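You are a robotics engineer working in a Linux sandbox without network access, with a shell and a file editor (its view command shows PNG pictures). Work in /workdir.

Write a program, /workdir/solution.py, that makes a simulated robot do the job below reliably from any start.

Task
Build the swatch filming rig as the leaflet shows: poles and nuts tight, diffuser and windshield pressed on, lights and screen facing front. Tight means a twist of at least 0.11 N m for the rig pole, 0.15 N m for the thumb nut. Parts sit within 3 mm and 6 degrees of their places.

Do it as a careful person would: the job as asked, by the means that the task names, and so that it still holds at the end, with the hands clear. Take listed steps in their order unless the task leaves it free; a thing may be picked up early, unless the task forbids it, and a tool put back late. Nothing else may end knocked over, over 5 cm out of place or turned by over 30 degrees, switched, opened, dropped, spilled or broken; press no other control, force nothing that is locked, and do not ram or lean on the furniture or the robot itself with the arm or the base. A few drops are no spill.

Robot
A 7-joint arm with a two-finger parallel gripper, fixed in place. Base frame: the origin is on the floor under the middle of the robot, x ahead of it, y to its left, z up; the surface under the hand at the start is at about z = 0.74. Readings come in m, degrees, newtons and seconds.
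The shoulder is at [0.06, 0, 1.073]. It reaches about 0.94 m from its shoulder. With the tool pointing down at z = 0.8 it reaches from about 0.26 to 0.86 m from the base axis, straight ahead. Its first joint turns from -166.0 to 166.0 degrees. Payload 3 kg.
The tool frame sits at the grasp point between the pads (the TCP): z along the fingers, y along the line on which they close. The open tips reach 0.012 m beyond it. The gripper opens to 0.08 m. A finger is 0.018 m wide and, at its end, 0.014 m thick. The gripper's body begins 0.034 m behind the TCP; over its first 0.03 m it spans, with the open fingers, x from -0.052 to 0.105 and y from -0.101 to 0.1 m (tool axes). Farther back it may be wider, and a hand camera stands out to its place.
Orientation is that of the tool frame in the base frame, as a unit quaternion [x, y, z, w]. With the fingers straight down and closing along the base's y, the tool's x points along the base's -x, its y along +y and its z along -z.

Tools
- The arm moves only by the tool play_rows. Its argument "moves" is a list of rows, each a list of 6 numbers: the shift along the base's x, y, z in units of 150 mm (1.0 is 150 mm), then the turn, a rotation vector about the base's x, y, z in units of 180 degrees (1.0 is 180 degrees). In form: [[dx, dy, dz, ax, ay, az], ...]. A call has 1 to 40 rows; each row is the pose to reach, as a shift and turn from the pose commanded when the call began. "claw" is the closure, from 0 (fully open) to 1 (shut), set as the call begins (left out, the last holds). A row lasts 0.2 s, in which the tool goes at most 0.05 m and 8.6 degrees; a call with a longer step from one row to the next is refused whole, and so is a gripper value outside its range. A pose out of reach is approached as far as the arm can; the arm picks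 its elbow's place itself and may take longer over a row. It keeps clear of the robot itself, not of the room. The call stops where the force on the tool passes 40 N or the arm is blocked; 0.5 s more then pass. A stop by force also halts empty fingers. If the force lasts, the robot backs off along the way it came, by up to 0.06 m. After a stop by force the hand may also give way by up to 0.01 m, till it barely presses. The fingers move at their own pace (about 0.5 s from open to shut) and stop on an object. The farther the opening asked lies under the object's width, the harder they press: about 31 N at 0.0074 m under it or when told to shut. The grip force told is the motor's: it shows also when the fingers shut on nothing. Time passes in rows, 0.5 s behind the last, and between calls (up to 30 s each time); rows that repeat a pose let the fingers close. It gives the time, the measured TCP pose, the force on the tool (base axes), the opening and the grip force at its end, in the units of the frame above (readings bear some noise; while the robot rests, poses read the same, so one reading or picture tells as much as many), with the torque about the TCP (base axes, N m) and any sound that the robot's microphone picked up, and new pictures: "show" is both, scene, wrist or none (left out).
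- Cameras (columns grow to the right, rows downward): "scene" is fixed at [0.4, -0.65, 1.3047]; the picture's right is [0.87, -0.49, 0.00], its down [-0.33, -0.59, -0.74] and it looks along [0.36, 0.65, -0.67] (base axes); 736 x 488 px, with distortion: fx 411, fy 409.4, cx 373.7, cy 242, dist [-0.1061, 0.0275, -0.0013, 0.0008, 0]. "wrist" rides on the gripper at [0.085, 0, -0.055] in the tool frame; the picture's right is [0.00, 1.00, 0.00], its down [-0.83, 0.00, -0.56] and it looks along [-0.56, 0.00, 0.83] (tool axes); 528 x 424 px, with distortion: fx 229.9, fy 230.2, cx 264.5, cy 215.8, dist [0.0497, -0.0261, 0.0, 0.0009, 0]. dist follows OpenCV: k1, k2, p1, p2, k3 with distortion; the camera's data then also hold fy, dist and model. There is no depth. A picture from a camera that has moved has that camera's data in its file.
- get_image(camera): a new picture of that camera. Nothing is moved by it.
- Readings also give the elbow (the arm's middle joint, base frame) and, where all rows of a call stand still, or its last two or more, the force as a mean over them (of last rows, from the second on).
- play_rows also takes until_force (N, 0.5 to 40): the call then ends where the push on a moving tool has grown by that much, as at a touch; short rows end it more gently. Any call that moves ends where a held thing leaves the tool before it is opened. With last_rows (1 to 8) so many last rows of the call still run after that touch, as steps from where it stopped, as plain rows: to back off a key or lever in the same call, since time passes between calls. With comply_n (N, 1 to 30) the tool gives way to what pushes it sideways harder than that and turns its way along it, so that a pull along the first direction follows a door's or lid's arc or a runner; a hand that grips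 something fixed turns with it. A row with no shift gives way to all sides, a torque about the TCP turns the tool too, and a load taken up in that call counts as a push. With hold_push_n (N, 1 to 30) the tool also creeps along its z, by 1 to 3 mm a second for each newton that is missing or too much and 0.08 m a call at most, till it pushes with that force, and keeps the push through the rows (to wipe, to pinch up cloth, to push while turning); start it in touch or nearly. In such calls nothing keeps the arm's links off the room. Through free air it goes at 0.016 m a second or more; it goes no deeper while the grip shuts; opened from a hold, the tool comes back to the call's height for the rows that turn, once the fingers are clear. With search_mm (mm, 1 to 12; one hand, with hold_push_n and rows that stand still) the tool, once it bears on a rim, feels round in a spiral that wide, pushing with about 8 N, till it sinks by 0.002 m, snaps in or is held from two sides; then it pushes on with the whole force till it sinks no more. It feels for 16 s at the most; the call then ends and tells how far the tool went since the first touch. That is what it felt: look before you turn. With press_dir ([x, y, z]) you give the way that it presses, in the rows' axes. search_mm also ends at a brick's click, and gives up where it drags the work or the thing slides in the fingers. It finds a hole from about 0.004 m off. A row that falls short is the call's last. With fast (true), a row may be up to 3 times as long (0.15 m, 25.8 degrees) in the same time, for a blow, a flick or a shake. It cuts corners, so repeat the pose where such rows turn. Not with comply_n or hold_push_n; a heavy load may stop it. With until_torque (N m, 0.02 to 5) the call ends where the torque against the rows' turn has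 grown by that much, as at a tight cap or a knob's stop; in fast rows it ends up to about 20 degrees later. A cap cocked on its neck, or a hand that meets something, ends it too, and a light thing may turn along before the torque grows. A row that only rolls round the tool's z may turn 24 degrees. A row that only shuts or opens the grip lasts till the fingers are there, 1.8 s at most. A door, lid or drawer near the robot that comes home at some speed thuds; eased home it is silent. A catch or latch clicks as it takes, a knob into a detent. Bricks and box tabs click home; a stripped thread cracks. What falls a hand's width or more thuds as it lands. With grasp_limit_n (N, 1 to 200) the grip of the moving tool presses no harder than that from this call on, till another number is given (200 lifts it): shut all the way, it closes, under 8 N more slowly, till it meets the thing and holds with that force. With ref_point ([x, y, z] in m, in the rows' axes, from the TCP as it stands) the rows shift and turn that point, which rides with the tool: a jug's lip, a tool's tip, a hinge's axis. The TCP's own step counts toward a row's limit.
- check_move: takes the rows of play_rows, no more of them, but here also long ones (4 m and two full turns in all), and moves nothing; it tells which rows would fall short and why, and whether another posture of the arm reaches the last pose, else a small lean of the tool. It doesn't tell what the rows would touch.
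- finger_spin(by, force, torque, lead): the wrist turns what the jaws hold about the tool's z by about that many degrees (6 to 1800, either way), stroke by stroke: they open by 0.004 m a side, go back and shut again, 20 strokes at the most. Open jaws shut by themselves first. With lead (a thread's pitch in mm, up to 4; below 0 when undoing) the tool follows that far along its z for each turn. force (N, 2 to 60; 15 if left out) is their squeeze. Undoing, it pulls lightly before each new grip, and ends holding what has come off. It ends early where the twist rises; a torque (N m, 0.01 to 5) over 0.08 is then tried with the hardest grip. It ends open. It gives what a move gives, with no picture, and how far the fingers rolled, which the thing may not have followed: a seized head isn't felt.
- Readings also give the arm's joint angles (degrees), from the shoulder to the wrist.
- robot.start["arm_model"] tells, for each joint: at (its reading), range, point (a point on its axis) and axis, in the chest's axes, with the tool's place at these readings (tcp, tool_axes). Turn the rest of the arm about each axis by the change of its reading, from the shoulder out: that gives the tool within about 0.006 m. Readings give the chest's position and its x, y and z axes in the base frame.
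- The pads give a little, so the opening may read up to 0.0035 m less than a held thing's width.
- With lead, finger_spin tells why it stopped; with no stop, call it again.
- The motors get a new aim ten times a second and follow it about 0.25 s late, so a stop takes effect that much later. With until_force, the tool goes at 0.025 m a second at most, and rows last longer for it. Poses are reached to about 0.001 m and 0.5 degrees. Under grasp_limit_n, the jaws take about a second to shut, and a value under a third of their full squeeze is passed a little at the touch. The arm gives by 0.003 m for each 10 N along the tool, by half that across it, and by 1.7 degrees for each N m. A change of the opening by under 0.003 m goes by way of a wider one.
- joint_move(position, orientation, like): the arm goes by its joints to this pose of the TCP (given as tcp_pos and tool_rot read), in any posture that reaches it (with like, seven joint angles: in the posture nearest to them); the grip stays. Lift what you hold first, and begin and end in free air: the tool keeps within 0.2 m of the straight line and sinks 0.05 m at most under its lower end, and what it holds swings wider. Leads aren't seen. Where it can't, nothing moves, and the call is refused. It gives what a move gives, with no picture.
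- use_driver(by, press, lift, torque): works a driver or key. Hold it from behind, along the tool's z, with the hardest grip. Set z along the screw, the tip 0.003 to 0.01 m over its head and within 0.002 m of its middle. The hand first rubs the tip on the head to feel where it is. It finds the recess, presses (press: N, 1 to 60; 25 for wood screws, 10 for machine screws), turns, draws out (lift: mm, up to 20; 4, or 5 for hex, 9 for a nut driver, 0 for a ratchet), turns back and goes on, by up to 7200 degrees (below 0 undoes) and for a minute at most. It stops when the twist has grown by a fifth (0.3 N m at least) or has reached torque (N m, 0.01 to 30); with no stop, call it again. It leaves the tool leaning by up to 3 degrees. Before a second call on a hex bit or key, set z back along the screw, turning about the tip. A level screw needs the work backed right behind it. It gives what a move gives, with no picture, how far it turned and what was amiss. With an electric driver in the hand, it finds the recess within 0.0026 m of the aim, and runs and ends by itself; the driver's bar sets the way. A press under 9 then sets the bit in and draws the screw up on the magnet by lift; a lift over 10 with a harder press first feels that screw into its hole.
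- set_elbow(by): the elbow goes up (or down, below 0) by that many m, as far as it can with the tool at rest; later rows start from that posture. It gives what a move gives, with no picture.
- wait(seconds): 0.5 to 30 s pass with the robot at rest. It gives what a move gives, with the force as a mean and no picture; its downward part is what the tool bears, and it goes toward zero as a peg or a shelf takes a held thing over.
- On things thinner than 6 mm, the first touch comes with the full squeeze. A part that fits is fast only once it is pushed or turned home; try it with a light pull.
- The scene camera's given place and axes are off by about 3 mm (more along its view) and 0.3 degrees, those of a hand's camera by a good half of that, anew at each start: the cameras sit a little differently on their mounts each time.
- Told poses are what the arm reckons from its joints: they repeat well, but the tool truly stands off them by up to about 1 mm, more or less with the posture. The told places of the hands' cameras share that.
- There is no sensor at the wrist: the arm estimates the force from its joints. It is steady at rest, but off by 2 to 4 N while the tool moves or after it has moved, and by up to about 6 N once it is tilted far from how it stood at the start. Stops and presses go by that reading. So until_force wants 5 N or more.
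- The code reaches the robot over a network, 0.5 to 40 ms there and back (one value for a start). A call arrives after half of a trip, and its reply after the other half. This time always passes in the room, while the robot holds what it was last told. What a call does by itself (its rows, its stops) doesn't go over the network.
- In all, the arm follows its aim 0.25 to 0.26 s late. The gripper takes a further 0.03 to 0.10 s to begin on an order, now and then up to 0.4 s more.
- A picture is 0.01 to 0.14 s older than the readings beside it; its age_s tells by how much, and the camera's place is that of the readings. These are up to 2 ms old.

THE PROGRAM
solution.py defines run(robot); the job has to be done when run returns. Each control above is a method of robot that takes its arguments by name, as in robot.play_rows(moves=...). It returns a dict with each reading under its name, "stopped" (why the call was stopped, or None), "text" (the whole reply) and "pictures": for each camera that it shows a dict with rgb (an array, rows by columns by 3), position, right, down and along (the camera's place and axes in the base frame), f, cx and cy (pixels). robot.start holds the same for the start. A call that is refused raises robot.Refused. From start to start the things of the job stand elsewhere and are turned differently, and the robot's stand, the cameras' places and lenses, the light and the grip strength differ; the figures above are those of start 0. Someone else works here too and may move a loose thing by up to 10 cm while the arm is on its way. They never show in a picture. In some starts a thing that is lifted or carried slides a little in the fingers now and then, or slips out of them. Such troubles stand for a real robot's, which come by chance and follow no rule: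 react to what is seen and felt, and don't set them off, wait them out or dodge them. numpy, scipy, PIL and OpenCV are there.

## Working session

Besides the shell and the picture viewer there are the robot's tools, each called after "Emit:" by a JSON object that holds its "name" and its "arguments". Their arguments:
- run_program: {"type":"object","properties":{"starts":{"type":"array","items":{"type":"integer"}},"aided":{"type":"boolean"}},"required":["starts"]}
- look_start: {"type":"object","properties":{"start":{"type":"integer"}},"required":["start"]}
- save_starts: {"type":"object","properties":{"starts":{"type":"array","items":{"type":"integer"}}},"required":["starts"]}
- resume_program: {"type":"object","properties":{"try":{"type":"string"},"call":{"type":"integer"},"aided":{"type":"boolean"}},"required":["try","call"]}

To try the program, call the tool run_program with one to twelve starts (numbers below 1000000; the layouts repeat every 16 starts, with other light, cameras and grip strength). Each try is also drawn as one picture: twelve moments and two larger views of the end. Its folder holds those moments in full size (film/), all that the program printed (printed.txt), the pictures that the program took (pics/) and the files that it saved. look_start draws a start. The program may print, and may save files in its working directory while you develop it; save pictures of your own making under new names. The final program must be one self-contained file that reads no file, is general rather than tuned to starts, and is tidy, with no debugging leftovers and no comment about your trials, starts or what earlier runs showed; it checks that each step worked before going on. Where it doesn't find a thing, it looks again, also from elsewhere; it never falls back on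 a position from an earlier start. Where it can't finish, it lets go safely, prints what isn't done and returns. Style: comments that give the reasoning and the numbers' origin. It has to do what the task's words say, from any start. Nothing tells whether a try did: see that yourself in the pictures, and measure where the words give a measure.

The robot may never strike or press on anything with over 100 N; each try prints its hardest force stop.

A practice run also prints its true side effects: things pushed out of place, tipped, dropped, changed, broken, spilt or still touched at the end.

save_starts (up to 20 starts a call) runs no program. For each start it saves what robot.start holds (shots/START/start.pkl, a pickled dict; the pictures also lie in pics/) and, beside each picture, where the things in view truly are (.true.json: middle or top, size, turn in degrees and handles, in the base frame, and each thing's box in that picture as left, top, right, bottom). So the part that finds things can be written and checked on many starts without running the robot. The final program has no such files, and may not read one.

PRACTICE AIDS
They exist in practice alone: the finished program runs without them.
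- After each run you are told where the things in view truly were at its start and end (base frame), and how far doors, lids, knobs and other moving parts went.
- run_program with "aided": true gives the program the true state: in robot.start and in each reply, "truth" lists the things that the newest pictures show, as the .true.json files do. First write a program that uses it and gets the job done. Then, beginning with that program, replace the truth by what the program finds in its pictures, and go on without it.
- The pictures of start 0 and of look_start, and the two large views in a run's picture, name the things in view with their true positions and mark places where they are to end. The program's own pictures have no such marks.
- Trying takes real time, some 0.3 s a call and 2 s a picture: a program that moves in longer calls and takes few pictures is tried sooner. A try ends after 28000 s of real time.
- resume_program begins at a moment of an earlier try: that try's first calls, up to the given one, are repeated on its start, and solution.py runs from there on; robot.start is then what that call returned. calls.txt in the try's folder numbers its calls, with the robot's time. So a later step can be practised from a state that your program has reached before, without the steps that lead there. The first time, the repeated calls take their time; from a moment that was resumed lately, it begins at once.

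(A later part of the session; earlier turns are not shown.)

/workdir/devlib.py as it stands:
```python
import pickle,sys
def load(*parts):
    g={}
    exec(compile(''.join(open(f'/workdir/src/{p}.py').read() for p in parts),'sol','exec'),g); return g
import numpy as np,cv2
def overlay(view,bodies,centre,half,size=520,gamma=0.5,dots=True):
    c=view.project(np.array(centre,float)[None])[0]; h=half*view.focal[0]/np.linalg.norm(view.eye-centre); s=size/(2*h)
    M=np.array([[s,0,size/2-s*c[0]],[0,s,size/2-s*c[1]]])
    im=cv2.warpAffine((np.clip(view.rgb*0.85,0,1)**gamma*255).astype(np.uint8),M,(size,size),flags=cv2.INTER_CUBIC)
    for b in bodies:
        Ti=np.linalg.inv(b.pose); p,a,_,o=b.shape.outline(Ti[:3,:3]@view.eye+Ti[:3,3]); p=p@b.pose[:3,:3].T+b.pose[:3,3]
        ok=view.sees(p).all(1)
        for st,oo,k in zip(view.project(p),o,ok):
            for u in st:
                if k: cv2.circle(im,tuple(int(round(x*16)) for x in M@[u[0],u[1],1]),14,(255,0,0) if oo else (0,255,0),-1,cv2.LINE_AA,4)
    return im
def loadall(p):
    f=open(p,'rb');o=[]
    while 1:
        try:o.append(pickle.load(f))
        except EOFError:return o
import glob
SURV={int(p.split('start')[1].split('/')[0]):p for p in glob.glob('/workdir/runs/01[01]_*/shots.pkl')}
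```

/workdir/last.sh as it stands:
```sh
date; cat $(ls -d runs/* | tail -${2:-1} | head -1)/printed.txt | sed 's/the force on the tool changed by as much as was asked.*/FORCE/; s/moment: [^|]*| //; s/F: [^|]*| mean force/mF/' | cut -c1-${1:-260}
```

Emit:
{"name": "run_program", "arguments": {"starts": [34,35,41,46], "aided": true}}

```text
start 34: the program ran to its end; ended at 20 s after 11 calls; force stops 1, the hardest at 53 N; side effects: none; picture: runs/019_start34/film.png
truly, at the start (base frame, m): rig foot middle [0.503, 0.347, 0.756], turned 49.0 degrees; cross bar middle [0.65, 0.531, 0.748], turned 113.0 degrees; ring light middle [0.456, 0.649, 0.749], turned -48.0 degrees; microphone middle [0.367, 0.424, 0.774], turned 117.0 degrees; fill light middle [0.695, 0.301, 0.781], turned -46.0 degrees; colour filter middle [0.8, 0.399, 0.769], turned -16.0 degrees; shutter remote middle [0.672, 0.09, 0.765], turned -7.0 degrees; battery pack middle [0.816, 0.096, 0.757], turned -94.0 degrees; phone middle [0.898, 0.339, 0.819], turned -77.0 degrees; rig pole middle [0.332, 0.473, 0.789], turned -6.0 degrees; rig pole middle [0.242, 0.617, 0.789], turned -24.0 degrees; thumb nut middle [0.577, 0.25, 0.747], turned -70.0 degrees; thumb nut middle [0.524, 0.215, 0.747], turned -33.0 degrees; diffuser ring middle [0.381, 0.805, 0.745], turned -110.0 degrees; foam windshield middle [0.643, 0.211, 0.757], turned -18.0 degrees; parts block middle [0.677, 0.322, 0.749], turned -46.0 degrees
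truly, at the end (base frame, m): rig foot middle [0.503, 0.347, 0.756], turned 49.0 degrees; cross bar middle [0.65, 0.531, 0.748], turned 113.0 degrees; ring light middle [0.456, 0.649, 0.749], turned -48.0 degrees; microphone middle [0.367, 0.424, 0.774], turned 117.0 degrees; fill light middle [0.695, 0.301, 0.781], turned -46.0 degrees; colour filter middle [0.8, 0.399, 0.769], turned -16.0 degrees; shutter remote middle [0.672, 0.09, 0.765], turned -7.0 degrees; battery pack middle [0.816, 0.096, 0.757], turned -94.0 degrees; phone middle [0.898, 0.339, 0.819], turned -77.0 degrees; rig pole middle [0.332, 0.473, 0.789], turned -6.0 degrees; rig pole middle [0.242, 0.617, 0.789], turned -24.0 degrees; thumb nut middle [0.577, 0.25, 0.747], turned -70.0 degrees; thumb nut middle [0.524, 0.215, 0.747], turned -33.0 degrees; diffuser ring middle [0.381, 0.805, 0.745], turned -110.0 degrees; foam windshield middle [0.643, 0.211, 0.757], turned -18.0 degrees

start 35: the program ran to its end; ended at 145 s after 69 calls; force stops 0; side effects: none; picture: runs/019_start35/film.png
truly, at the start (base frame, m): rig foot middle [0.427, -0.122, 0.756], turned 9.0 degrees; cross bar middle [0.705, -0.122, 0.748], turned -97.0 degrees; ring light middle [0.662, 0.095, 0.749], turned -92.0 degrees; microphone middle [0.806, -0.313, 0.774], turned -13.0 degrees; fill light middle [0.611, -0.273, 0.781], turned -106.0 degrees; colour filter middle [0.728, -0.296, 0.769], turned -75.0 degrees; shutter remote middle [0.68, -0.552, 0.765], turned -6.0 degrees; battery pack middle [0.546, -0.552, 0.757], turned -92.0 degrees; phone middle [0.753, -0.406, 0.819], turned -92.0 degrees; rig pole middle [0.512, 0.228, 0.789], turned -59.0 degrees; rig pole middle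 [0.493, 0.175, 0.789], turned -129.0 degrees; thumb nut middle [0.54, -0.29, 0.747], turned -106.0 degrees; thumb nut middle [0.452, -0.317, 0.747], turned -90.0 degrees; diffuser ring middle [0.695, 0.269, 0.745], turned 17.0 degrees; foam windshield middle [0.595, -0.407, 0.757], turned -80.0 degrees; parts block middle [0.62, -0.247, 0.749], turned -106.0 degrees
truly, at the end (base frame, m): rig foot middle [0.427, -0.122, 0.756], turned 9.0 degrees; cross bar middle [0.705, -0.122, 0.748], turned -97.0 degrees; ring light middle [0.662, 0.095, 0.749], turned -92.0 degrees; microphone middle [0.806, -0.313, 0.774], turned -13.0 degrees; fill light middle [0.611, -0.273, 0.781], turned -106.0 degrees; colour filter middle [0.728, -0.296, 0.769], turned -75.0 degrees; shutter remote middle [0.68, -0.552, 0.765], turned -6.0 degrees; battery pack middle [0.546, -0.552, 0.757], turned -92.0 degrees; phone middle [0.753, -0.406, 0.819], turned -92.0 degrees; rig pole middle [0.512, 0.228, 0.789], turned -59.0 degrees; rig pole middle [0.493, 0.175, 0.789], turned -129.0 degrees; thumb nut middle [0.54, -0.29, 0.747], turned -106.0 degrees; thumb nut middle [0.452, -0.317, 0.747], turned -90.0 degrees; diffuser ring middle [0.695, 0.269, 0.745], turned 17.0 degrees; foam windshield middle [0.595, -0.407, 0.757], turned -80.0 degrees; phone rest middle [0.753, -0.406, 0.753], turned -92.0 degrees

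start 41: the program ran to its end; ended at 111 s after 53 calls; force stops 0; side effects: none; picture: runs/019_start41/film.png
truly, at the start (base frame, m): rig foot middle [0.576, 0.375, 0.756], turned -48.0 degrees; cross bar middle [0.665, 0.47, 0.748], turned -42.0 degrees; ring light middle [0.468, 0.573, 0.749], turned -40.0 degrees; microphone middle [0.413, 0.268, 0.774], turned 116.0 degrees; fill light middle [0.751, 0.236, 0.781], turned -38.0 degrees; colour filter middle [0.785, 0.334, 0.769], turned -21.0 degrees; shutter remote middle [0.772, 0.042, 0.765], turned -163.0 degrees; battery pack middle [0.497, 0.189, 0.757], turned -75.0 degrees; phone middle [0.934, 0.269, 0.819], turned -54.0 degrees; rig pole middle [0.262, 0.5, 0.789], turned -78.0 degrees; rig pole middle [0.329, 0.438, 0.789], turned -75.0 degrees; thumb nut middle [0.558, 0.156, 0.747], turned -51.0 degrees; thumb nut middle [0.7, 0.193, 0.747], turned -65.0 degrees; diffuser ring middle [0.328, 0.639, 0.745], turned 45.0 degrees; foam windshield middle [0.822, 0.178, 0.757], turned -87.0 degrees
truly, at the end (base frame, m): rig foot middle [0.576, 0.375, 0.756], turned -48.0 degrees; cross bar middle [0.665, 0.47, 0.748], turned -42.0 degrees; ring light middle [0.468, 0.573, 0.749], turned -40.0 degrees; microphone middle [0.413, 0.268, 0.774], turned 116.0 degrees; fill light middle [0.751, 0.236, 0.781], turned -38.0 degrees; colour filter middle [0.785, 0.334, 0.769], turned -21.0 degrees; shutter remote middle [0.772, 0.042, 0.765], turned -163.0 degrees; battery pack middle [0.497, 0.189, 0.757], turned -75.0 degrees; phone middle [0.934, 0.269, 0.819], turned -54.0 degrees; rig pole middle [0.262, 0.5, 0.789], turned -78.0 degrees; rig pole middle [0.329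, 0.438, 0.789], turned -75.0 degrees; thumb nut middle [0.558, 0.156, 0.747], turned -51.0 degrees; thumb nut middle [0.7, 0.193, 0.747], turned -65.0 degrees; diffuser ring middle [0.328, 0.639, 0.745], turned 45.0 degrees; foam windshield middle [0.822, 0.178, 0.757], turned -87.0 degrees; parts block middle [0.73, 0.254, 0.749], turned -38.0 degrees

start 46: the program ran to its end; ended at 33 s after 20 calls; force stops 1, the hardest at 40 N; side effects: none; picture: runs/019_start46/film.png
truly, at the start (base frame, m): rig foot middle [0.457, -0.201, 0.756], turned -123.0 degrees; cross bar middle [0.783, -0.19, 0.748], turned -93.0 degrees; ring light middle [0.694, 0.016, 0.749], turned -87.0 degrees; microphone middle [0.663, -0.186, 0.774], turned -147.0 degrees; fill light middle [0.649, -0.407, 0.781], turned -77.0 degrees; colour filter middle [0.737, -0.384, 0.769], turned -93.0 degrees; shutter remote middle [0.689, -0.608, 0.765], turned 52.0 degrees; battery pack middle [0.706, -0.27, 0.757], turned 66.0 degrees; phone middle [0.702, -0.506, 0.819], turned -91.0 degrees; rig pole middle [0.465, 0.032, 0.789], turned -114.0 degrees; rig pole middle [0.55, 0.163, 0.789], turned -104.0 degrees; thumb nut middle [0.48, -0.376, 0.747], turned -95.0 degrees; thumb nut middle [0.558, -0.462, 0.747], turned -84.0 degrees; diffuser ring middle [0.761, 0.19, 0.745], turned -61.0 degrees; foam windshield middle [0.501, -0.484, 0.757], turned -96.0 degrees; parts block middle [0.644, -0.379, 0.749], turned -77.0 degrees
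truly, at the end (base frame, m): rig foot middle [0.457, -0.201, 0.756], turned -123.0 degrees; cross bar middle [0.783, -0.19, 0.748], turned -93.0 degrees; ring light middle [0.694, 0.016, 0.749], turned -87.0 degrees; microphone middle [0.663, -0.186, 0.774], turned -147.0 degrees; fill light middle [0.649, -0.407, 0.781], turned -77.0 degrees; colour filter middle [0.737, -0.384, 0.769], turned -93.0 degrees; shutter remote middle [0.689, -0.608, 0.765], turned 52.0 degrees; battery pack middle [0.706, -0.27, 0.757], turned 66.0 degrees; phone middle [0.702, -0.506, 0.819], turned -91.0 degrees; rig pole middle [0.465, 0.032, 0.789], turned -114.0 degrees; rig pole middle [0.55, 0.163, 0.789], turned -104.0 degrees; thumb nut middle [0.48, -0.376, 0.747], turned -95.0 degrees; thumb nut middle [0.558, -0.462, 0.747], turned -84.0 degrees; diffuser ring middle [0.761, 0.19, 0.745], turned -61.0 degrees; foam windshield middle [0.501, -0.484, 0.757], turned -96.0 degrees
```

```bash
cd /workdir && for s in 34 46 35 41; do echo == $s; grep -v '^  File\|^    [a-z~^ ]\|^ *$' runs/019_start$s/printed.txt | sed 's/array//g; s/  */ /g' | cut -c1-150 | head -32; done; python3 - <<'E'
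import re
s=open('/workdir/devlib.py').read().replace("try:o.append(pickle.load(f))\n","try:\n            o.append(pickle.load(f))\n            if o[-1]['rgb'].ndim<3: o[-1]['rgb']=cv2.imdecode(o[-1]['rgb'],1)\n")
open('/workdir/devlib.py','w').write(s)
E
ls runs/019_start34/film; python3 - <<'E'
import cv2,glob,numpy as np
ims=[cv2.resize(cv2.imread(sorted(glob.glob(f'/workdir/runs/019_start{s}/film/*'))[k]),(640,430)) for s in (34,46) for k in (-2,-1)]
cv2.imwrite('/workdir/pics/a.png',np.vstack([np.hstack(ims[:2]),np.hstack(ims[2:])]))
E
```

```text
== 34
 FIND rig foot 5 0.50 (([-449., 91., 757.]), 22, ([-0., -0., 1.]), 1)
 ! 11 joint_move F: [0.9, -3.8, -1.3] | gap: 0.08 | stops so far: 1, the hardest at 53 N | stopped: the force on the tool passed its limit at 53 N (th
Traceback (most recent call last):
<run_path>.Trouble: the arm fell short (the force on the tool passed its limit at 53 N (the readings are from after the stop); the commanded pose is n
== 46
 FIND rig foot 5 0.49 (([ 458., -201., 756.]), -122, ([-0., -0., 1.]), 1)
 FIND rig foot 9 0.47 (([ 458., -200., 756.]), -122, ([-0., -0., 1.]), 1)
 ! 20 joint_move F: [0.9, -0.6, 1.2] | gap: 0.08 | stops so far: 1, the hardest at 40 N | stopped: the force on the tool passed its limit at 40 N (the
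Traceback (most recent call last):
<run_path>.Trouble: the arm fell short (the force on the tool passed its limit at 40 N (the readings are from after the stop); the commanded pose is n
== 35
 FIND rig foot 5 0.45 (([ 426., -125., 756.]), 9, ([-0., -0., 1.]), 1)
 FIND rig foot 9 0.37 (([ 424., -121., 756.]), 6, ([-0., -0., 1.]), 1)
 FIND rig foot 13 0.38 (([ 426., -119., 756.]), 9, ([-0., 0., 1.]), 1)
 FIND rig foot 16 0.40 (([ 426., -119., 756.]), 9, ([-0., 0., 1.]), 1)
 FIND leaflet 16 0.81 (([ 826., -196., 786.]), -89, ([-0., -1., 1.]), 1)
 fit LEAFLET_PICTURE 2 16 [-0.1 -0.18 0.61 0. -0. -0.39]
 FIND ring light 28 0.62 (([663., 95., 749.]), -92, ([-0., 0., 1.]), 1)
 FIND cross bar 28 0.70 (([ 705., -122., 748.]), 83, ([-0., 0., -1.]), 1)
 FIND phone 28 0.56 (([ 754., -406., 819.]), -92, ([0., 0., 1.]), 2)
 FIND fill light 28 0.63 (([ 611., -274., 781.]), -106, ([-0., -0., 1.]), 2)
 FIND colour filter 28 0.59 (([ 729., -297., 769.]), 106, ([ 0., -0., 1.]), 2)
 FIND thumb nut 28 0.73 (([ 540., -290., 748.]), 0, ([-0., -0., 1.]), 1)
 FIND thumb nut 28 0.68 (([ 452., -317., 748.]), 0, ([-0., -0., 1.]), 1)
 FIND foam windshield 28 0.71 (([ 594., -407., 758.]), 0, ([-0., -0., 1.]), 1)
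 FIND microphone 28 0.50 (([ 806., -313., 775.]), 89, ([-0., -0., 1.]), 1)
 FIND shutter remote 28 0.54 (([ 680., -553., 765.]), -4, ([ 0., -0., 1.]), 1)
 FIND battery pack 28 0.50 (([ 545., -554., 757.]), 86, ([0., 0., 1.]), 1)
 FIND rig pole 28 0.60 (([493., 175., 790.]), 0, ([ 0., -0., 1.]), 1)
 FIND rig pole 28 0.59 (([512., 228., 790.]), 0, ([0., 0., 1.]), 1)
 FIND diffuser ring 28 0.61 (([696., 268., 745.]), 0, ([-0., -0., 1.]), 1)
mount [ 2.28 0.07 -3.12] [-0.29 0.15 0.01] 2553 65 19:25:53
 confirm 69 phone=53 *micro=45
Traceback (most recent call last):
NameError: name 'GONE' is not defined. Did you mean: 'PHONE'?
== 41
 FIND rig foot 5 0.58 (([573., 374., 756.]), -48, ([0., 0., 1.]), 1)
 FIND rig foot 8 0.62 (([575., 376., 756.]), -48, ([ 0., -0., 1.]), 1)
 FIND leaflet 8 0.79 (([841., 420., 786.]), -45, ([ 0., -1., 1.]), 1)
 fit LEAFLET_PICTURE 2 8 [ 0.02 0.01 0.44 0. 0. -0.2 ]
 FIND ring light 20 0.58 (([468., 573., 749.]), -40, ([-0., -0., 1.]), 1)
 FIND cross bar 20 0.68 (([665., 471., 748.]), 138, ([-0., -0., 1.]), 1)
 FIND phone 20 0.52 (([936., 269., 819.]), -53, ([-0., 0., 1.]), 2)
 FIND fill light 20 0.63 (([751., 237., 781.]), -38, ([-0., -0., 1.]), 2)
 FIND colour filter 20 0.52 (([785., 334., 769.]), 158, ([0., 0., 1.]), 2)
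 FIND thumb nut 20 0.67 (([558., 157., 748.]), 0, ([0., 0., 1.]), 1)
 FIND thumb nut 20 0.66 (([700., 193., 748.]), 0, ([0., 0., 1.]), 1)
 FIND foam windshield 20 0.67 (([822., 178., 758.]), 0, ([0., 0., 1.]), 1)
 FIND microphone 20 0.71 (([412., 268., 775.]), 25, ([-0., 0., 1.]), 1)
 FIND shutter remote 20 0.50 (([773., 42., 765.]), 16, ([ 0., -0., 1.]), 1)
 FIND battery pack 20 0.45 (([496., 189., 757.]), 106, ([-0., 0., 1.]), 1)
 FIND rig pole 20 0.69 (([328., 438., 790.]), 0, ([-0., 0., 1.]), 1)
 FIND rig pole 20 0.64 (([261., 501., 790.]), 0, ([0., 0., 1.]), 1)
 FIND diffuser ring 20 0.63 (([328., 640., 745.]), 0, ([ 0., -0., 1.]), 1)
mount [-1.39 -1.11 -2.46] [-0.14 0.13 0.12] 2984 49 19:25:23
 confirm 53 *micro=65 pole=59
Traceback (most recent call last):
NameError: name 'GONE' is not defined. Did you mean: 'PHONE'?
00_0s.png
01_0s.png
02_5s.png
03_5s.png
04_5s.png
05_11s.png
06_11s.png
07_16s.png
08_16s.png
09_16s.png
10_20s.png
11_20s.png
```

View /workdir/pics/a.png

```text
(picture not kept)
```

```bash
cd /workdir && ls && wc -l src/* && cat src/a_geom.py src/b_parts.py
```

```text
devlib.py
ed.py
last.sh
lf.py
lf2.py
lg.sh
mk0.sh
mk1.sh
mont.py
o1.txt
o2.txt
p2.sh
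p6.sh
pics
r3.sh
runs
sh.py
shots
solution.py
src
start0
t1.py
t2.py
t3.py
t4.py
t5.py
t6.py
t7.py
t8.py
t9.py
tab.py
u0.py
u1.py
u2.py
u3.py
u4.py
u5.py
u6.py
u7.py
u8.py
v1.py
v2.py
v3.py
v4.py
v5.py
worlds.pkl
worlds2.pkl
   329 src/a_geom.py
   132 src/b_parts.py
    42 src/base0.py
   196 src/c_view.py
   204 src/d_arm.py
    43 src/dev0.py
   100 src/dev1.py
   283 src/e_plan.py
   194 src/f_find.py
   511 src/g_build.py
  2034 total
import functools
import itertools
from collections import namedtuple

import cv2
import numpy as np
from scipy import ndimage
from scipy.spatial import KDTree
from scipy.spatial.transform import Rotation

# Lengths are in mm and angles in degrees, poses are 4 x 4 matrices in the base frame.
TABLE = 740.0
X, Y, Z = np.eye(3)


class Trouble(Exception):
    """A step did not work; the message says what was seen or felt."""


# ----------------------------------------------------------------------------- poses

def unit(v):
    return v / np.maximum(np.linalg.norm(v, axis=-1, keepdims=True), 1e-9)


def norm(v):
    return np.linalg.norm(v, axis=-1)


def dot(a, b):
    return (a * b).sum(-1)


def shift(*offset):
    pose = np.eye(4)
    pose[:3, 3] = np.ravel(offset)
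    return pose


def turn(axis, degrees=1.0):
    """A turn by degrees about a unit axis, or by a rotation vector in degrees."""
    pose = np.eye(4)
    pose[:3, :3] = cv2.Rodrigues(np.radians(degrees) * np.asarray(axis, float))[0]
    return pose


def inv(pose):
    return np.linalg.inv(pose)


def carry(pose, points):
    return np.asarray(points, float) @ pose[:3, :3].T + pose[:3, 3]


def carry_each(poses, points):
    """The points as carried by each of the poses: an array of poses by 3 by points."""
    return poses[:, :3, :3] @ points.T + poses[:, :3, 3:]


def rotvec(pose):
    return Rotation.from_matrix(pose[..., :3, :3]).as_rotvec(degrees=True)


def difference(a, b):
    """The shift and the rotation vector (base axes) that lead from pose a to pose b."""
    return b[:3, 3] - a[:3, 3], rotvec(b @ inv(a))


def nudged(pose, offset, rotation, about=None):
    about = pose[:3, 3] if about is None else about
    return shift(about + offset) @ turn(rotation) @ shift(-about) @ pose


def angle(a, b):
    return np.degrees(np.arccos(np.clip(dot(unit(a), unit(b)), -1, 1)))


def bearing(v):
    return np.degrees(np.arctan2(v[..., 1], v[..., 0]))


def wrap(degrees):
    return (degrees + 180) % 360 - 180


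def spread(low, high, step):
    return np.linspace(low, high, max(2, int(np.ceil((high - low) / step)) + 1))


# ----------------------------------------------------------------------------- solids
# One model of each thing serves for finding it, for measuring it and for keeping clear of it.
# Edges are cut into strokes of a few points each; averaging along a stroke tames the grain.

STROKE = 4

# Each paint's tone and its spread, measured against the table's white: the logarithms of its
# brightness, of red over green and of green over blue.
PAINTS = {"dark": ((-2.0, 0.02, 0.02), (1.45, 0.2, 0.25)), "metal": ((-0.6, -0.02, -0.025), (0.4, 0.06, 0.06)),
          "milky": ((-0.1, 0.012, 0.042), (0.8, 0.04, 0.032)), "white": ((-0.3, 0.03, 0.068), (0.8, 0.05, 0.042)),
          "cream": ((-0.1, 0.04, 0.11), (0.8, 0.07, 0.09)), "wood": ((-0.6, 0.21, 0.34), (0.9, 0.1, 0.15)),
          "red": ((-0.8, 1.35, 0.02), (0.9, 0.5, 0.2)), "pink": ((-0.8, 0.58, -0.23), (0.7, 0.2, 0.12)),
          "blue": ((-1.0, -0.36, -0.35), (0.7, 0.2, 0.18)), "teal": ((-0.6, -0.28, 0.05), (0.8, 0.18, 0.12)),
          "yellow": ((-0.6, 0.2, 0.9), (0.9, 0.13, 0.45)), "orange": ((-0.9, 0.52, 0.95), (0.9, 0.2, 0.5)),
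          "diodes": ((-0.9, 0.06, 0.3), (0.8, 0.12, 0.3))}
# A mix of red, green and blue that rises on stepping off a paint. For the coloured paints it is
# blind to grey, and so to shadows.
FADES = {"dark": (1, 1, 1), "cream": (-1, -1, -1), "red": (-4, 2, 2), "pink": (-3, 3, 0), "blue": (6, 0, -6),
         "yellow": (-1, -1, 2), "orange": (-1.5, 0, 1.5), "teal": (4, -2, -2), "white": (-3, -1, 4), "wood": (-2, 0, 2)}


def strokes(count):
    """Fractions of an edge's length, as count strokes."""
    return ((np.arange(count * STROKE) + 0.5) / (count * STROKE)).reshape(count, STROKE, 1)


def slab(origin, ray, low, high):
    """From where to where along a ray one coordinate lies between low and high."""
    ray = np.where(np.abs(ray) < 1e-9, 1e-9, ray)
    a, b = (low - origin) / ray, (high - origin) / ray
    return np.minimum(a, b), np.maximum(a, b)


def outside(excess):
    """Signed distance from the amounts by which points exceed a solid's bounds."""
    return norm(np.maximum(excess, 0)) + np.minimum(excess.max(-1), 0)


class Box:
    """A block; each extent is (low, high), or one number for a width about zero."""

    def __init__(self, x, y, z, paint=None, bevel=0.8):
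        spans = [(-s / 2, s / 2) if np.isscalar(s) else sorted(s) for s in (x, y, z)]
        self.low, self.high = np.array(spans, float).T
        self.middle, self.half = (self.low + self.high) / 2, (self.high - self.low) / 2
        self.paint, self.bevel = paint, bevel

    def edges(self):
        """Yields strokes with the normals of the two faces that meet there."""
        for k in range(3):
            along, first, second = np.roll(np.eye(3), -k, 0)
            reach = self.half[k] - min(max(self.bevel, 1.5), self.half[k] / 2)
            run = (2 * strokes(int(np.clip(round(reach / 4.5), 1, 8))) - 1) * reach * along
            for a, b in itertools.product((first, -first), (second, -second)):
                yield self.middle + (a + b) * self.half + run, a, b

    def flanks(self, eye):
        return []

    def skin(self, step):
        """Yields points on the surface with their normals."""
        for k in range(3):
            for side in (-1, 1):
                axes = [spread(low, high, step) for low, high in zip(self.low, self.high)]
                axes[k] = [self.middle[k] + side * self.half[k]]
                yield np.stack(np.meshgrid(*axes), -1).reshape(-1, 3), side * np.eye(3)[k]

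    def distance(self, points):
        return outside(np.abs(points - self.middle) - self.half)

    def blocks(self, eye, rays, grow):
        enter, leave = slab(eye, rays, self.low - grow, self.high + grow)
        return np.maximum(enter.max(-1), 0) < np.minimum(leave.min(-1), 1)


class Round:
    """A solid turned about z from (radius, height) pairs, with a bore right through if given."""

    def __init__(self, profile, paint=None, at=(0, 0), bore=0.0, bevel=0.4):
        self.radii, self.heights = np.array(profile, float).T
        self.at = np.array([*at, 0.0])
        self.paint, self.bore, self.bevel = paint, bore, bevel
        self.low, self.high = (self.at + side * self.radii.max() * (X + Y) + self.heights[end] * Z
                               for side, end in ((-1, 0), (1, -1)))

    @staticmethod
    def spokes(turns):
        return np.cos(2 * np.pi * turns) * X + np.sin(2 * np.pi * turns) * Y

    def edges(self):
        for end, cap in ((0, -Z), (-1, Z)):
            for radius, side in ((self.radii[end], 1), (self.bore, -1)):
                if radius > 1.5:
                    out = self.spokes(strokes(int(np.clip(1.2 * radius, 6, 28))))
                    yield self.at + radius * out + self.heights[end] * Z, cap, side * out

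    def flanks(self, eye):
        """Yields the strokes where the line of sight grazes the wall, with the wall's normals."""
        eye = eye - self.at
        for r0, r1, z0, z1 in zip(self.radii, self.radii[1:], self.heights, self.heights[1:]):
            part = 0.05 + 0.9 * strokes(int(np.ceil((z1 - z0) / 11)))
            radius, z, slope = r0 + (r1 - r0) * part, z0 + (z1 - z0) * part, (r0 - r1) / (z1 - z0)
            cosine = (radius + slope * (z - eye[2])) / max(norm(eye[:2]), 1e-6)
            if np.abs(cosine).max() < 0.95 and z1 - z0 > 1.2:
                for side in (-1, 1):
                    out = self.spokes(bearing(eye) / 360 + side * np.arccos(cosine) / (2 * np.pi))
                    yield self.at + radius * out + z * Z, unit(out + slope * Z)

    def skin(self, step):
        def ring(radius):
            count = max(1, int(2 * np.pi * radius / step) + 1)
            return self.spokes(np.arange(count)[:, None] / count)

        for z in spread(self.heights[0], self.heights[-1], step):
            for radius, side in ((np.interp(z, self.heights, self.radii), 1), (self.bore, -1)):
                if radius:
                    yield self.at + radius * ring(radius) + z * Z, side * ring(radius)
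        for end, cap in ((0, -Z), (-1, Z)):
            for radius in spread(self.bore, self.radii[end], step)[bool(self.bore):-1]:
                yield self.at + radius * ring(radius) + self.heights[end] * Z, cap

    def distance(self, points):
        radius, z = norm(points[..., :2] - self.at[:2]), points[..., 2]
        radial = radius - np.interp(z, self.heights, self.radii)
        if self.bore:
            radial = np.maximum(radial, self.bore - radius)
        return outside(np.stack([radial, np.maximum(self.heights[0] - z, z - self.heights[-1])], -1))

    def blocks(self, eye, rays, grow):
        eye = eye - self.at
        square = np.maximum(dot(rays[..., :2], rays[..., :2]), 1e-9)
        nearest = -dot(rays[..., :2], eye[..., :2]) / square
        miss = norm(eye[..., :2]) ** 2 - nearest ** 2 * square

        def chord(radius):
            half = np.sqrt(np.maximum(radius ** 2 - miss, 0) / square)
            return nearest - half, nearest + half

        hit = np.zeros(rays.shape[:-1], bool)
        for k in range(len(self.radii) - 1):
            # A cone counts as its outer cylinder when grown, as its inner one when shrunk.
            radius = (max if grow > 0 else min)(self.radii[k:k + 2]) + grow
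            low, high = slab(eye[..., 2], rays[..., 2], self.heights[k] - grow, self.heights[k + 1] + grow)
            enter, leave = chord(radius)
            enter, leave = np.maximum(np.maximum(enter, low), 0), np.minimum(np.minimum(leave, high), 1)
            into, out_of = chord(self.bore and self.bore - grow)
            hit |= (enter < leave) & ~((into <= enter) & (leave <= out_of))
        return hit


def rim(width, depth, at):
    """The mouth of an oblong pocket in a top face, as strokes with their faces' normals."""
    for along, across, length, span in ((X, Y, width, depth), (Y, X, depth, width)):
        run = (strokes(int(np.clip(round(length / 12), 1, 4))) - 0.5) * (length - 2) * along
        for side in (-1, 1):
            yield np.array(at) + run + side * span / 2 * across, Z, -side * across


class Shape:
    """A rigid thing made of solids. Marks are further edges and decals further paint, without bulk."""

    def __init__(self, *solids, marks=(), decals=(), sought=(), step=4.0):
        self.solids = solids
        self.sought = sought or tuple(solid.paint for solid in solids if solid.paint)[:1]
        edges, skin = [], []
        for index, solid in enumerate(solids):
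            def exposed(points):
                gaps = [other.distance(points) for other in solids if other is not solid]
                return np.min(gaps + [np.ones(points.shape[:-1])], 0) > 0.3

            for points, a, b in solid.edges():
                edge = np.stack(np.broadcast_arrays(points, a, b, solid.bevel, FADES.get(solid.paint, 0)), 1)
                edges.append(edge[exposed(points).all(1)])
            for points, normals in solid.skin(step):
                skin.append(np.stack(np.broadcast_arrays(points, normals, index), 1)[exposed(points)])
        edges += [np.stack(np.broadcast_arrays(*edge, 0, 0), 1) for mark in marks for edge in mark]
        self.edges = np.concatenate(edges).transpose(1, 0, 2, 3)
        # The points are shuffled, so that the first few are a fair sample of the surface.
        self.points, self.normals, owner = np.random.default_rng(0).permutation(np.concatenate(skin)).transpose(1, 0, 2)
        self.paints = np.array([solid.paint for solid in solids], object)[owner[:, 0].astype(int)]
        for decal in decals:
            self.paints[decal.distance(self.points) < 0] = decal.paint
        self.middle = (self.points.min(0) + self.points.max(0)) / 2
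        self.radius = norm(self.points - self.middle).max()
        self.bounds = np.array([(solid.low, solid.high) for solid in solids])
        self.corners = np.array([c for box in self.bounds for c in itertools.product(*box.T)])

    def distance(self, points):
        return np.min([solid.distance(points) for solid in self.solids], 0)

    def blocks(self, eye, points, grow):
        """Whether the thing, grown by so much, stands between the eye and each point."""
        return np.any([solid.blocks(eye, points - eye, grow) for solid in self.solids], 0)

    def outline(self, eye):
        """The strokes seen from eye: points, direction across, fade, and which form the silhouette."""
        points, a, b, bevel, fade = self.edges
        sight = unit(points - eye)
        facing_a, facing_b = -dot(a, sight).mean(1), -dot(b, sight).mean(1)
        outer = facing_a * facing_b < 0
        across = unit(np.cross(np.cross(a, b), sight))
        across *= np.where(dot(across, a + b).sum(1) < 0, -1, 1)[:, None, None]
        rounded = points + bevel * (np.where(outer[:, None, None], across, unit(a + b)) - a - b)
        keep = outer | (np.minimum(facing_a, facing_b) > 0.2)
        found = [(points[keep], rounded[keep], across[keep], fade[keep, 0], outer[keep])]
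        for solid in self.solids:
            found += [(p, p, n, np.ones((len(p), 3)) * FADES.get(solid.paint, 0), np.ones(len(p), bool))
                      for p, n in solid.flanks(eye)]
        columns = [np.concatenate(column) for column in zip(*found)]
        seen = ~self.blocks(eye, columns[0], -0.6).any(1)
        points, rounded, across, fade, outer = (column[seen] for column in columns)
        before_itself = self.blocks(eye, 2 * (points + 1.5 * across) - eye, -0.1).any(1)
        return rounded, across, fade, outer & ~before_itself


class Body:
    """A shape at a pose."""

    def __init__(self, shape, pose):
        self.shape, self.pose = shape, pose

    @property
    def middle(self):
        return carry(self.pose, self.shape.middle)

    @property
    def points(self):
        return carry(self.pose, self.shape.points)

    def distance(self, points):
        return self.shape.distance(carry(inv(self.pose), points))

    def blocks(self, eye, points, grow):
        rays = points - eye
        along = np.clip(dot(rays, self.middle - eye) / dot(rays, rays), 0, 1)
        near = norm(eye + along[..., None] * rays - self.middle) < self.shape.radius + grow
        if near.any():
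            back = inv(self.pose)
            near[near] = self.shape.blocks(carry(back, eye), carry(back, points[near]), grow)
        return near


# ----------------------------------------------------------------------------- the kit
# Sizes are measured on close pictures of the parts. A part's x runs to the right and its y to
# the back as the leaflet draws it, z up from its lowest face; the two rings have z along the
# direction in which they shine.

# Where a part may be pinched: closing axis, width there, points between the pads, reluctance.
Grip = namedtuple("Grip", "axis width anchors cost", defaults=[0.0])
# How a part may be found: the axis that points up, and how high it stands in which holder.
Rest = namedtuple("Rest", "up height holder", defaults=[0.0, None])


class Kind(Shape):
    """A kind of part. turns: in how many turns about z it fits alike. steady: how it may be set down."""

    def __init__(self, name, *solids, rests=(Rest(Z),), steady=(), grips=(), rough=(), turns=1, **more):
        super().__init__(*solids, **more)
        self.name, self.rests, self.steady, self.grips, self.rough = name, rests, steady, grips, rough
        self.alike = np.array([turn(Z, 360 * k / turns) for k in range(turns)])

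    def resting(self, up, height=0.0):
        """Its pose when it rests over the base frame's origin with the given axis up."""
        pose = turn(X, 180) if up[2] < 0 else turn(unit(np.cross(up, Z)), angle(up, Z))
        x, y, _ = carry(pose, self.middle)
        return shift(-x, -y, TABLE + height - carry(pose, self.points)[:, 2].min()) @ pose


def rests(*ups):
    return [Rest(up) for up in ups]


DECK = 24.0                     # height of the foot's top
STUD_X, STUD_Y = 95.0, 30.0     # the foot's two studs
POLE_BODY = 75.0
BAR_TOP = 16.0
SOCKET_X = 60.0                 # the bar's outer sockets; a third lies between them
PEG, PEG_LENGTH = 11.4, 12.0    # the square peg of the microphone and both lights
RING_PEG_END = 147.0            # from the ring light's centre
ROUND = 24                      # the turns in which a round part is tried

PARTS_BLOCK = Shape(Box((-83, 27), 44, (-6, 12.5), "wood", 2.0))
FILTER_HOLDER = Shape(Box(60, 40, (-4, 15), "wood", 2.0))
PHONE_STAND = Shape(Box(100, 56, (-6, 20.5), "wood", 2.0))
REMOTE_HOLDER = Kind("remote's holder", Box(50, 40, (-4, 12), "wood", 2.0), turns=2)

FOOT = Kind(
    "rig foot", Box(230, 120, (0, DECK), "dark", 1.0),
    *[Round([(3, DECK), (3, 32), (2.2, 33)], at=(x, STUD_Y)) for x in (-STUD_X, STUD_X)],
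    marks=[rim(62, 25, (0, 20, DECK - 0.5)), rim(76, 11, (0, -40, DECK - 0.5)), rim(32, 12, (80, -30, DECK - 0.5))],
    step=6)
POLE = Kind(
    "rig pole", Round([(11, 0), (11, POLE_BODY)], "metal"), Round([(3, POLE_BODY), (3, 98), (2, 99)]),
    rests=rests(Z, X), steady=[Z], turns=ROUND, grips=[Grip(Y, 22, [66 * Z, 52 * Z])])
BATTERY = Kind(
    "battery pack", Box(60, 23, (0, 34), "white", 2.5), rests=rests(Z, Y, X), steady=[Z], turns=2,
    grips=[Grip(Y, 23, [20 * Z]), Grip(X, 60, [20 * Z], 0.5)])
BAR = Kind(
    "cross bar", Box(220, 26, (0, BAR_TOP), "dark", 1.0),
    marks=[rim(12.5, 12.5, (x, 0, BAR_TOP - 0.5)) for x in (-SOCKET_X, 0, SOCKET_X)],
    rough=[(nudged(np.eye(4), 0, by * X, -13 * np.sign(by) * Y), 26) for by in (-10, -5, 5, 10)],
    rests=rests(Z, Y, -Z), steady=[Z, Y], turns=2,
    grips=[Grip(Y, 26, [8 * Z]), *[Grip(Y, 26, [(-x, 0, 8), (x, 0, 8)], cost) for x, cost in ((30, 1), (60, 5))]])
NUT = Kind(
    "thumb nut", Round([(12.7, 0), (12.7, 15.8)], "red", bevel=1.0), rests=rests(Z, X), steady=[Z], turns=ROUND,
    grips=[Grip(Y, 25.5, [7.5 * Z])])
MICROPHONE = Kind(
    "microphone", Box(PEG, PEG, (0, PEG_LENGTH), bevel=0.5), Round([(10.4, PEG_LENGTH), (10.4, 45)], "blue", bevel=1.2),
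    Round([(7.9, 45), (7.9, 64), (5.5, 69)], "metal"), rests=rests(Z, X), steady=[Z], turns=4,
    grips=[Grip(turn(Z, by)[:3, 0], 20.8, [34 * Z]) for by in range(0, 90, 15)])
BARE_PEG = Shape(MICROPHONE.solids[0])
FILL_LIGHT = Kind(
    "fill light", Box(PEG, PEG, (0, PEG_LENGTH), bevel=0.5), Round([(8.5, PEG_LENGTH), (8.5, 30)]),
    Box(39.6, (-8.2, 13.8), (30, 70), "dark", 1.0),
    *[Box((20 * side, 23 * side), (-16, 2), (30, 70), "dark", 0.4) for side in (-1, 1)],
    *[Box((16.3 * side, 20 * side), (-16, -13), (30, 70), "dark", 0.4) for side in (-1, 1)],
    Box(40, (-16, -8), (30, 33), "dark", 0.4), decals=[Box(34, (-9, -7), (33, 67), "diodes")],
    rests=[Rest(Z, 6, PARTS_BLOCK), *rests(-Y, Y, X, -X, -Z, Z)], steady=[-Y, Y],
    grips=[Grip(X, 46, [(0, -6, 54)])])
FILTER = Kind(
    "colour filter", Box(38, 3, (0, 50), "orange", 0.3), rests=[Rest(Z, 4, FILTER_HOLDER), Rest(Y)], steady=[Y],
    turns=2, grips=[Grip(Y, 3, [42 * Z]), Grip(X, 38, [42 * Z], 2.0)])
WINDSHIELD = Kind(
    "foam windshield", Round([(12, 0), (14.1, 3), (14.6, 17), (14.2, 28.5), (11, 33.7), (1, 35.5)], "pink"),
    rests=rests(Z, X), steady=[Z], turns=ROUND, grips=[Grip(Y, 28, [17 * Z])])
RING_LIGHT = Kind(
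    "ring light", Round([(62, 0), (62, 18)], "dark", bore=40),
    Box(22, (PEG_LENGTH - RING_PEG_END, -60), (1, 17), "dark"),
    Box(PEG, (-RING_PEG_END, PEG_LENGTH - RING_PEG_END), (9 - PEG / 2, 9 + PEG / 2), bevel=0.5),
    Round([(60, 18), (60, 18.5)], "cream", bore=40.5, bevel=0),
    sought=("dark", "cream"), rests=rests(Z, -Z), steady=[Z, -Z],
    grips=[Grip(X, 22, [(0, -78, 9), (0, -90, 9)]), Grip(X, 22, [(-51, 0, 9), (51, 0, 9)], 1.0)])
DIFFUSER = Kind(
    "diffuser ring", Round([(59, 0), (59, 11)], "milky", bore=41), steady=[Z], turns=ROUND,
    grips=[Grip(X, 18, [(50, 0, 5.5)])])
REMOTE = Kind(
    "shutter remote", Box(30, 9.5, (0, 50), "yellow", 2.5), decals=[Box(15, 10, (26, 42), "dark"), Box(9, 10, (11, 20))],
    rests=[Rest(Z), Rest(Z, 4, REMOTE_HOLDER), *rests(Y, X)], steady=[Z], turns=2,
    rough=[(turn(Z, by), 32) for by in (-40, -20, 20, 40)], grips=[Grip(X, 30, [36 * Z]), Grip(Y, 9.5, [40 * Z], 1.0)])
PHONE = Kind(
    "phone", Box(74, 9, (0, 146), "teal", 3.0), decals=[Box(70, (-5, -4), (3, 143), "dark")], sought=("dark", "teal"),
    rests=[Rest(Z, 6, PHONE_STAND), *rests(-Y, Y)], steady=[-Y],
    grips=[Grip(X, 74, [125 * Z, 105 * Z]), Grip(Y, 9, [125 * Z], 1.0)])
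# The leaflet is a board that leans back by 30 degrees. It is found by its dark last picture.
LEAFLET = Shape(Box(420, (0, 3), (-1, 304), bevel=0), step=8)
LEAFLET_PICTURE = Kind("leaflet", Box((61, 191), (-0.3, 0), (11.5, 78.5), "dark", 0),
                       sought=("dark", "red", "teal", "pink"), rests=[Rest(turn(X, 30)[:3, 2], 17)])

# One step of the leaflet. seat: the part's place in the foot's frame. guides: what it has to
# meet. entry: how far it slides from the first touch to its seat. torque: how tight, in N m.
Step = namedtuple("Step", "name kind seat guides entry torque", defaults=[0.0])
BAR_SEAT = shift(0, STUD_Y, DECK + POLE_BODY)
SOCKET = BAR_SEAT @ shift(0, 0, BAR_TOP - PEG_LENGTH)
RING_SEAT = SOCKET @ shift(0, 9, RING_PEG_END) @ turn(X, 90)
# The leaflet's panels, in order. Within a panel the order is free; the low part had best come
# first, as the tall ones would be in the hand's way. Torques are half as much again as asked for.
PANELS = [
    [Step("battery pack", BATTERY, shift(0, 20, 12), ["foot"], 12),
     Step("left pole", POLE, shift(-STUD_X, STUD_Y, DECK), ["foot"], 9, 0.2),
     Step("right pole", POLE, shift(STUD_X, STUD_Y, DECK), ["foot"], 9, 0.2)],
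    [Step("cross bar", BAR, BAR_SEAT, ["left pole", "right pole"], 24)],
    [Step("left nut", NUT, BAR_SEAT @ shift(-STUD_X, 0, BAR_TOP), ["left pole", "cross bar"], 8, 0.23),
     Step("right nut", NUT, BAR_SEAT @ shift(STUD_X, 0, BAR_TOP), ["right pole", "cross bar"], 8, 0.23)],
    [Step("fill light", FILL_LIGHT, SOCKET @ shift(SOCKET_X, 0, 0), ["cross bar"], PEG_LENGTH),
     Step("microphone", MICROPHONE, SOCKET @ shift(-SOCKET_X, 0, 0), ["cross bar"], PEG_LENGTH)],
    [Step("colour filter", FILTER, SOCKET @ shift(SOCKET_X, -10.5, 33), ["fill light"], 37),
     Step("windshield", WINDSHIELD, SOCKET @ shift(-SOCKET_X, 0, 44), ["microphone"], 24)],
    [Step("ring light", RING_LIGHT, RING_SEAT, ["cross bar"], PEG_LENGTH)],
    [Step("diffuser", DIFFUSER, RING_SEAT @ shift(0, 0, 18.5), ["ring light"], 4)],
    [Step("shutter remote", REMOTE, shift(80, -30, 8), ["foot"], 16),
     Step("phone", PHONE, shift(0, -40, 6), ["foot"], 18)]]
STEPS = [step for panel in PANELS for step in panel]
```

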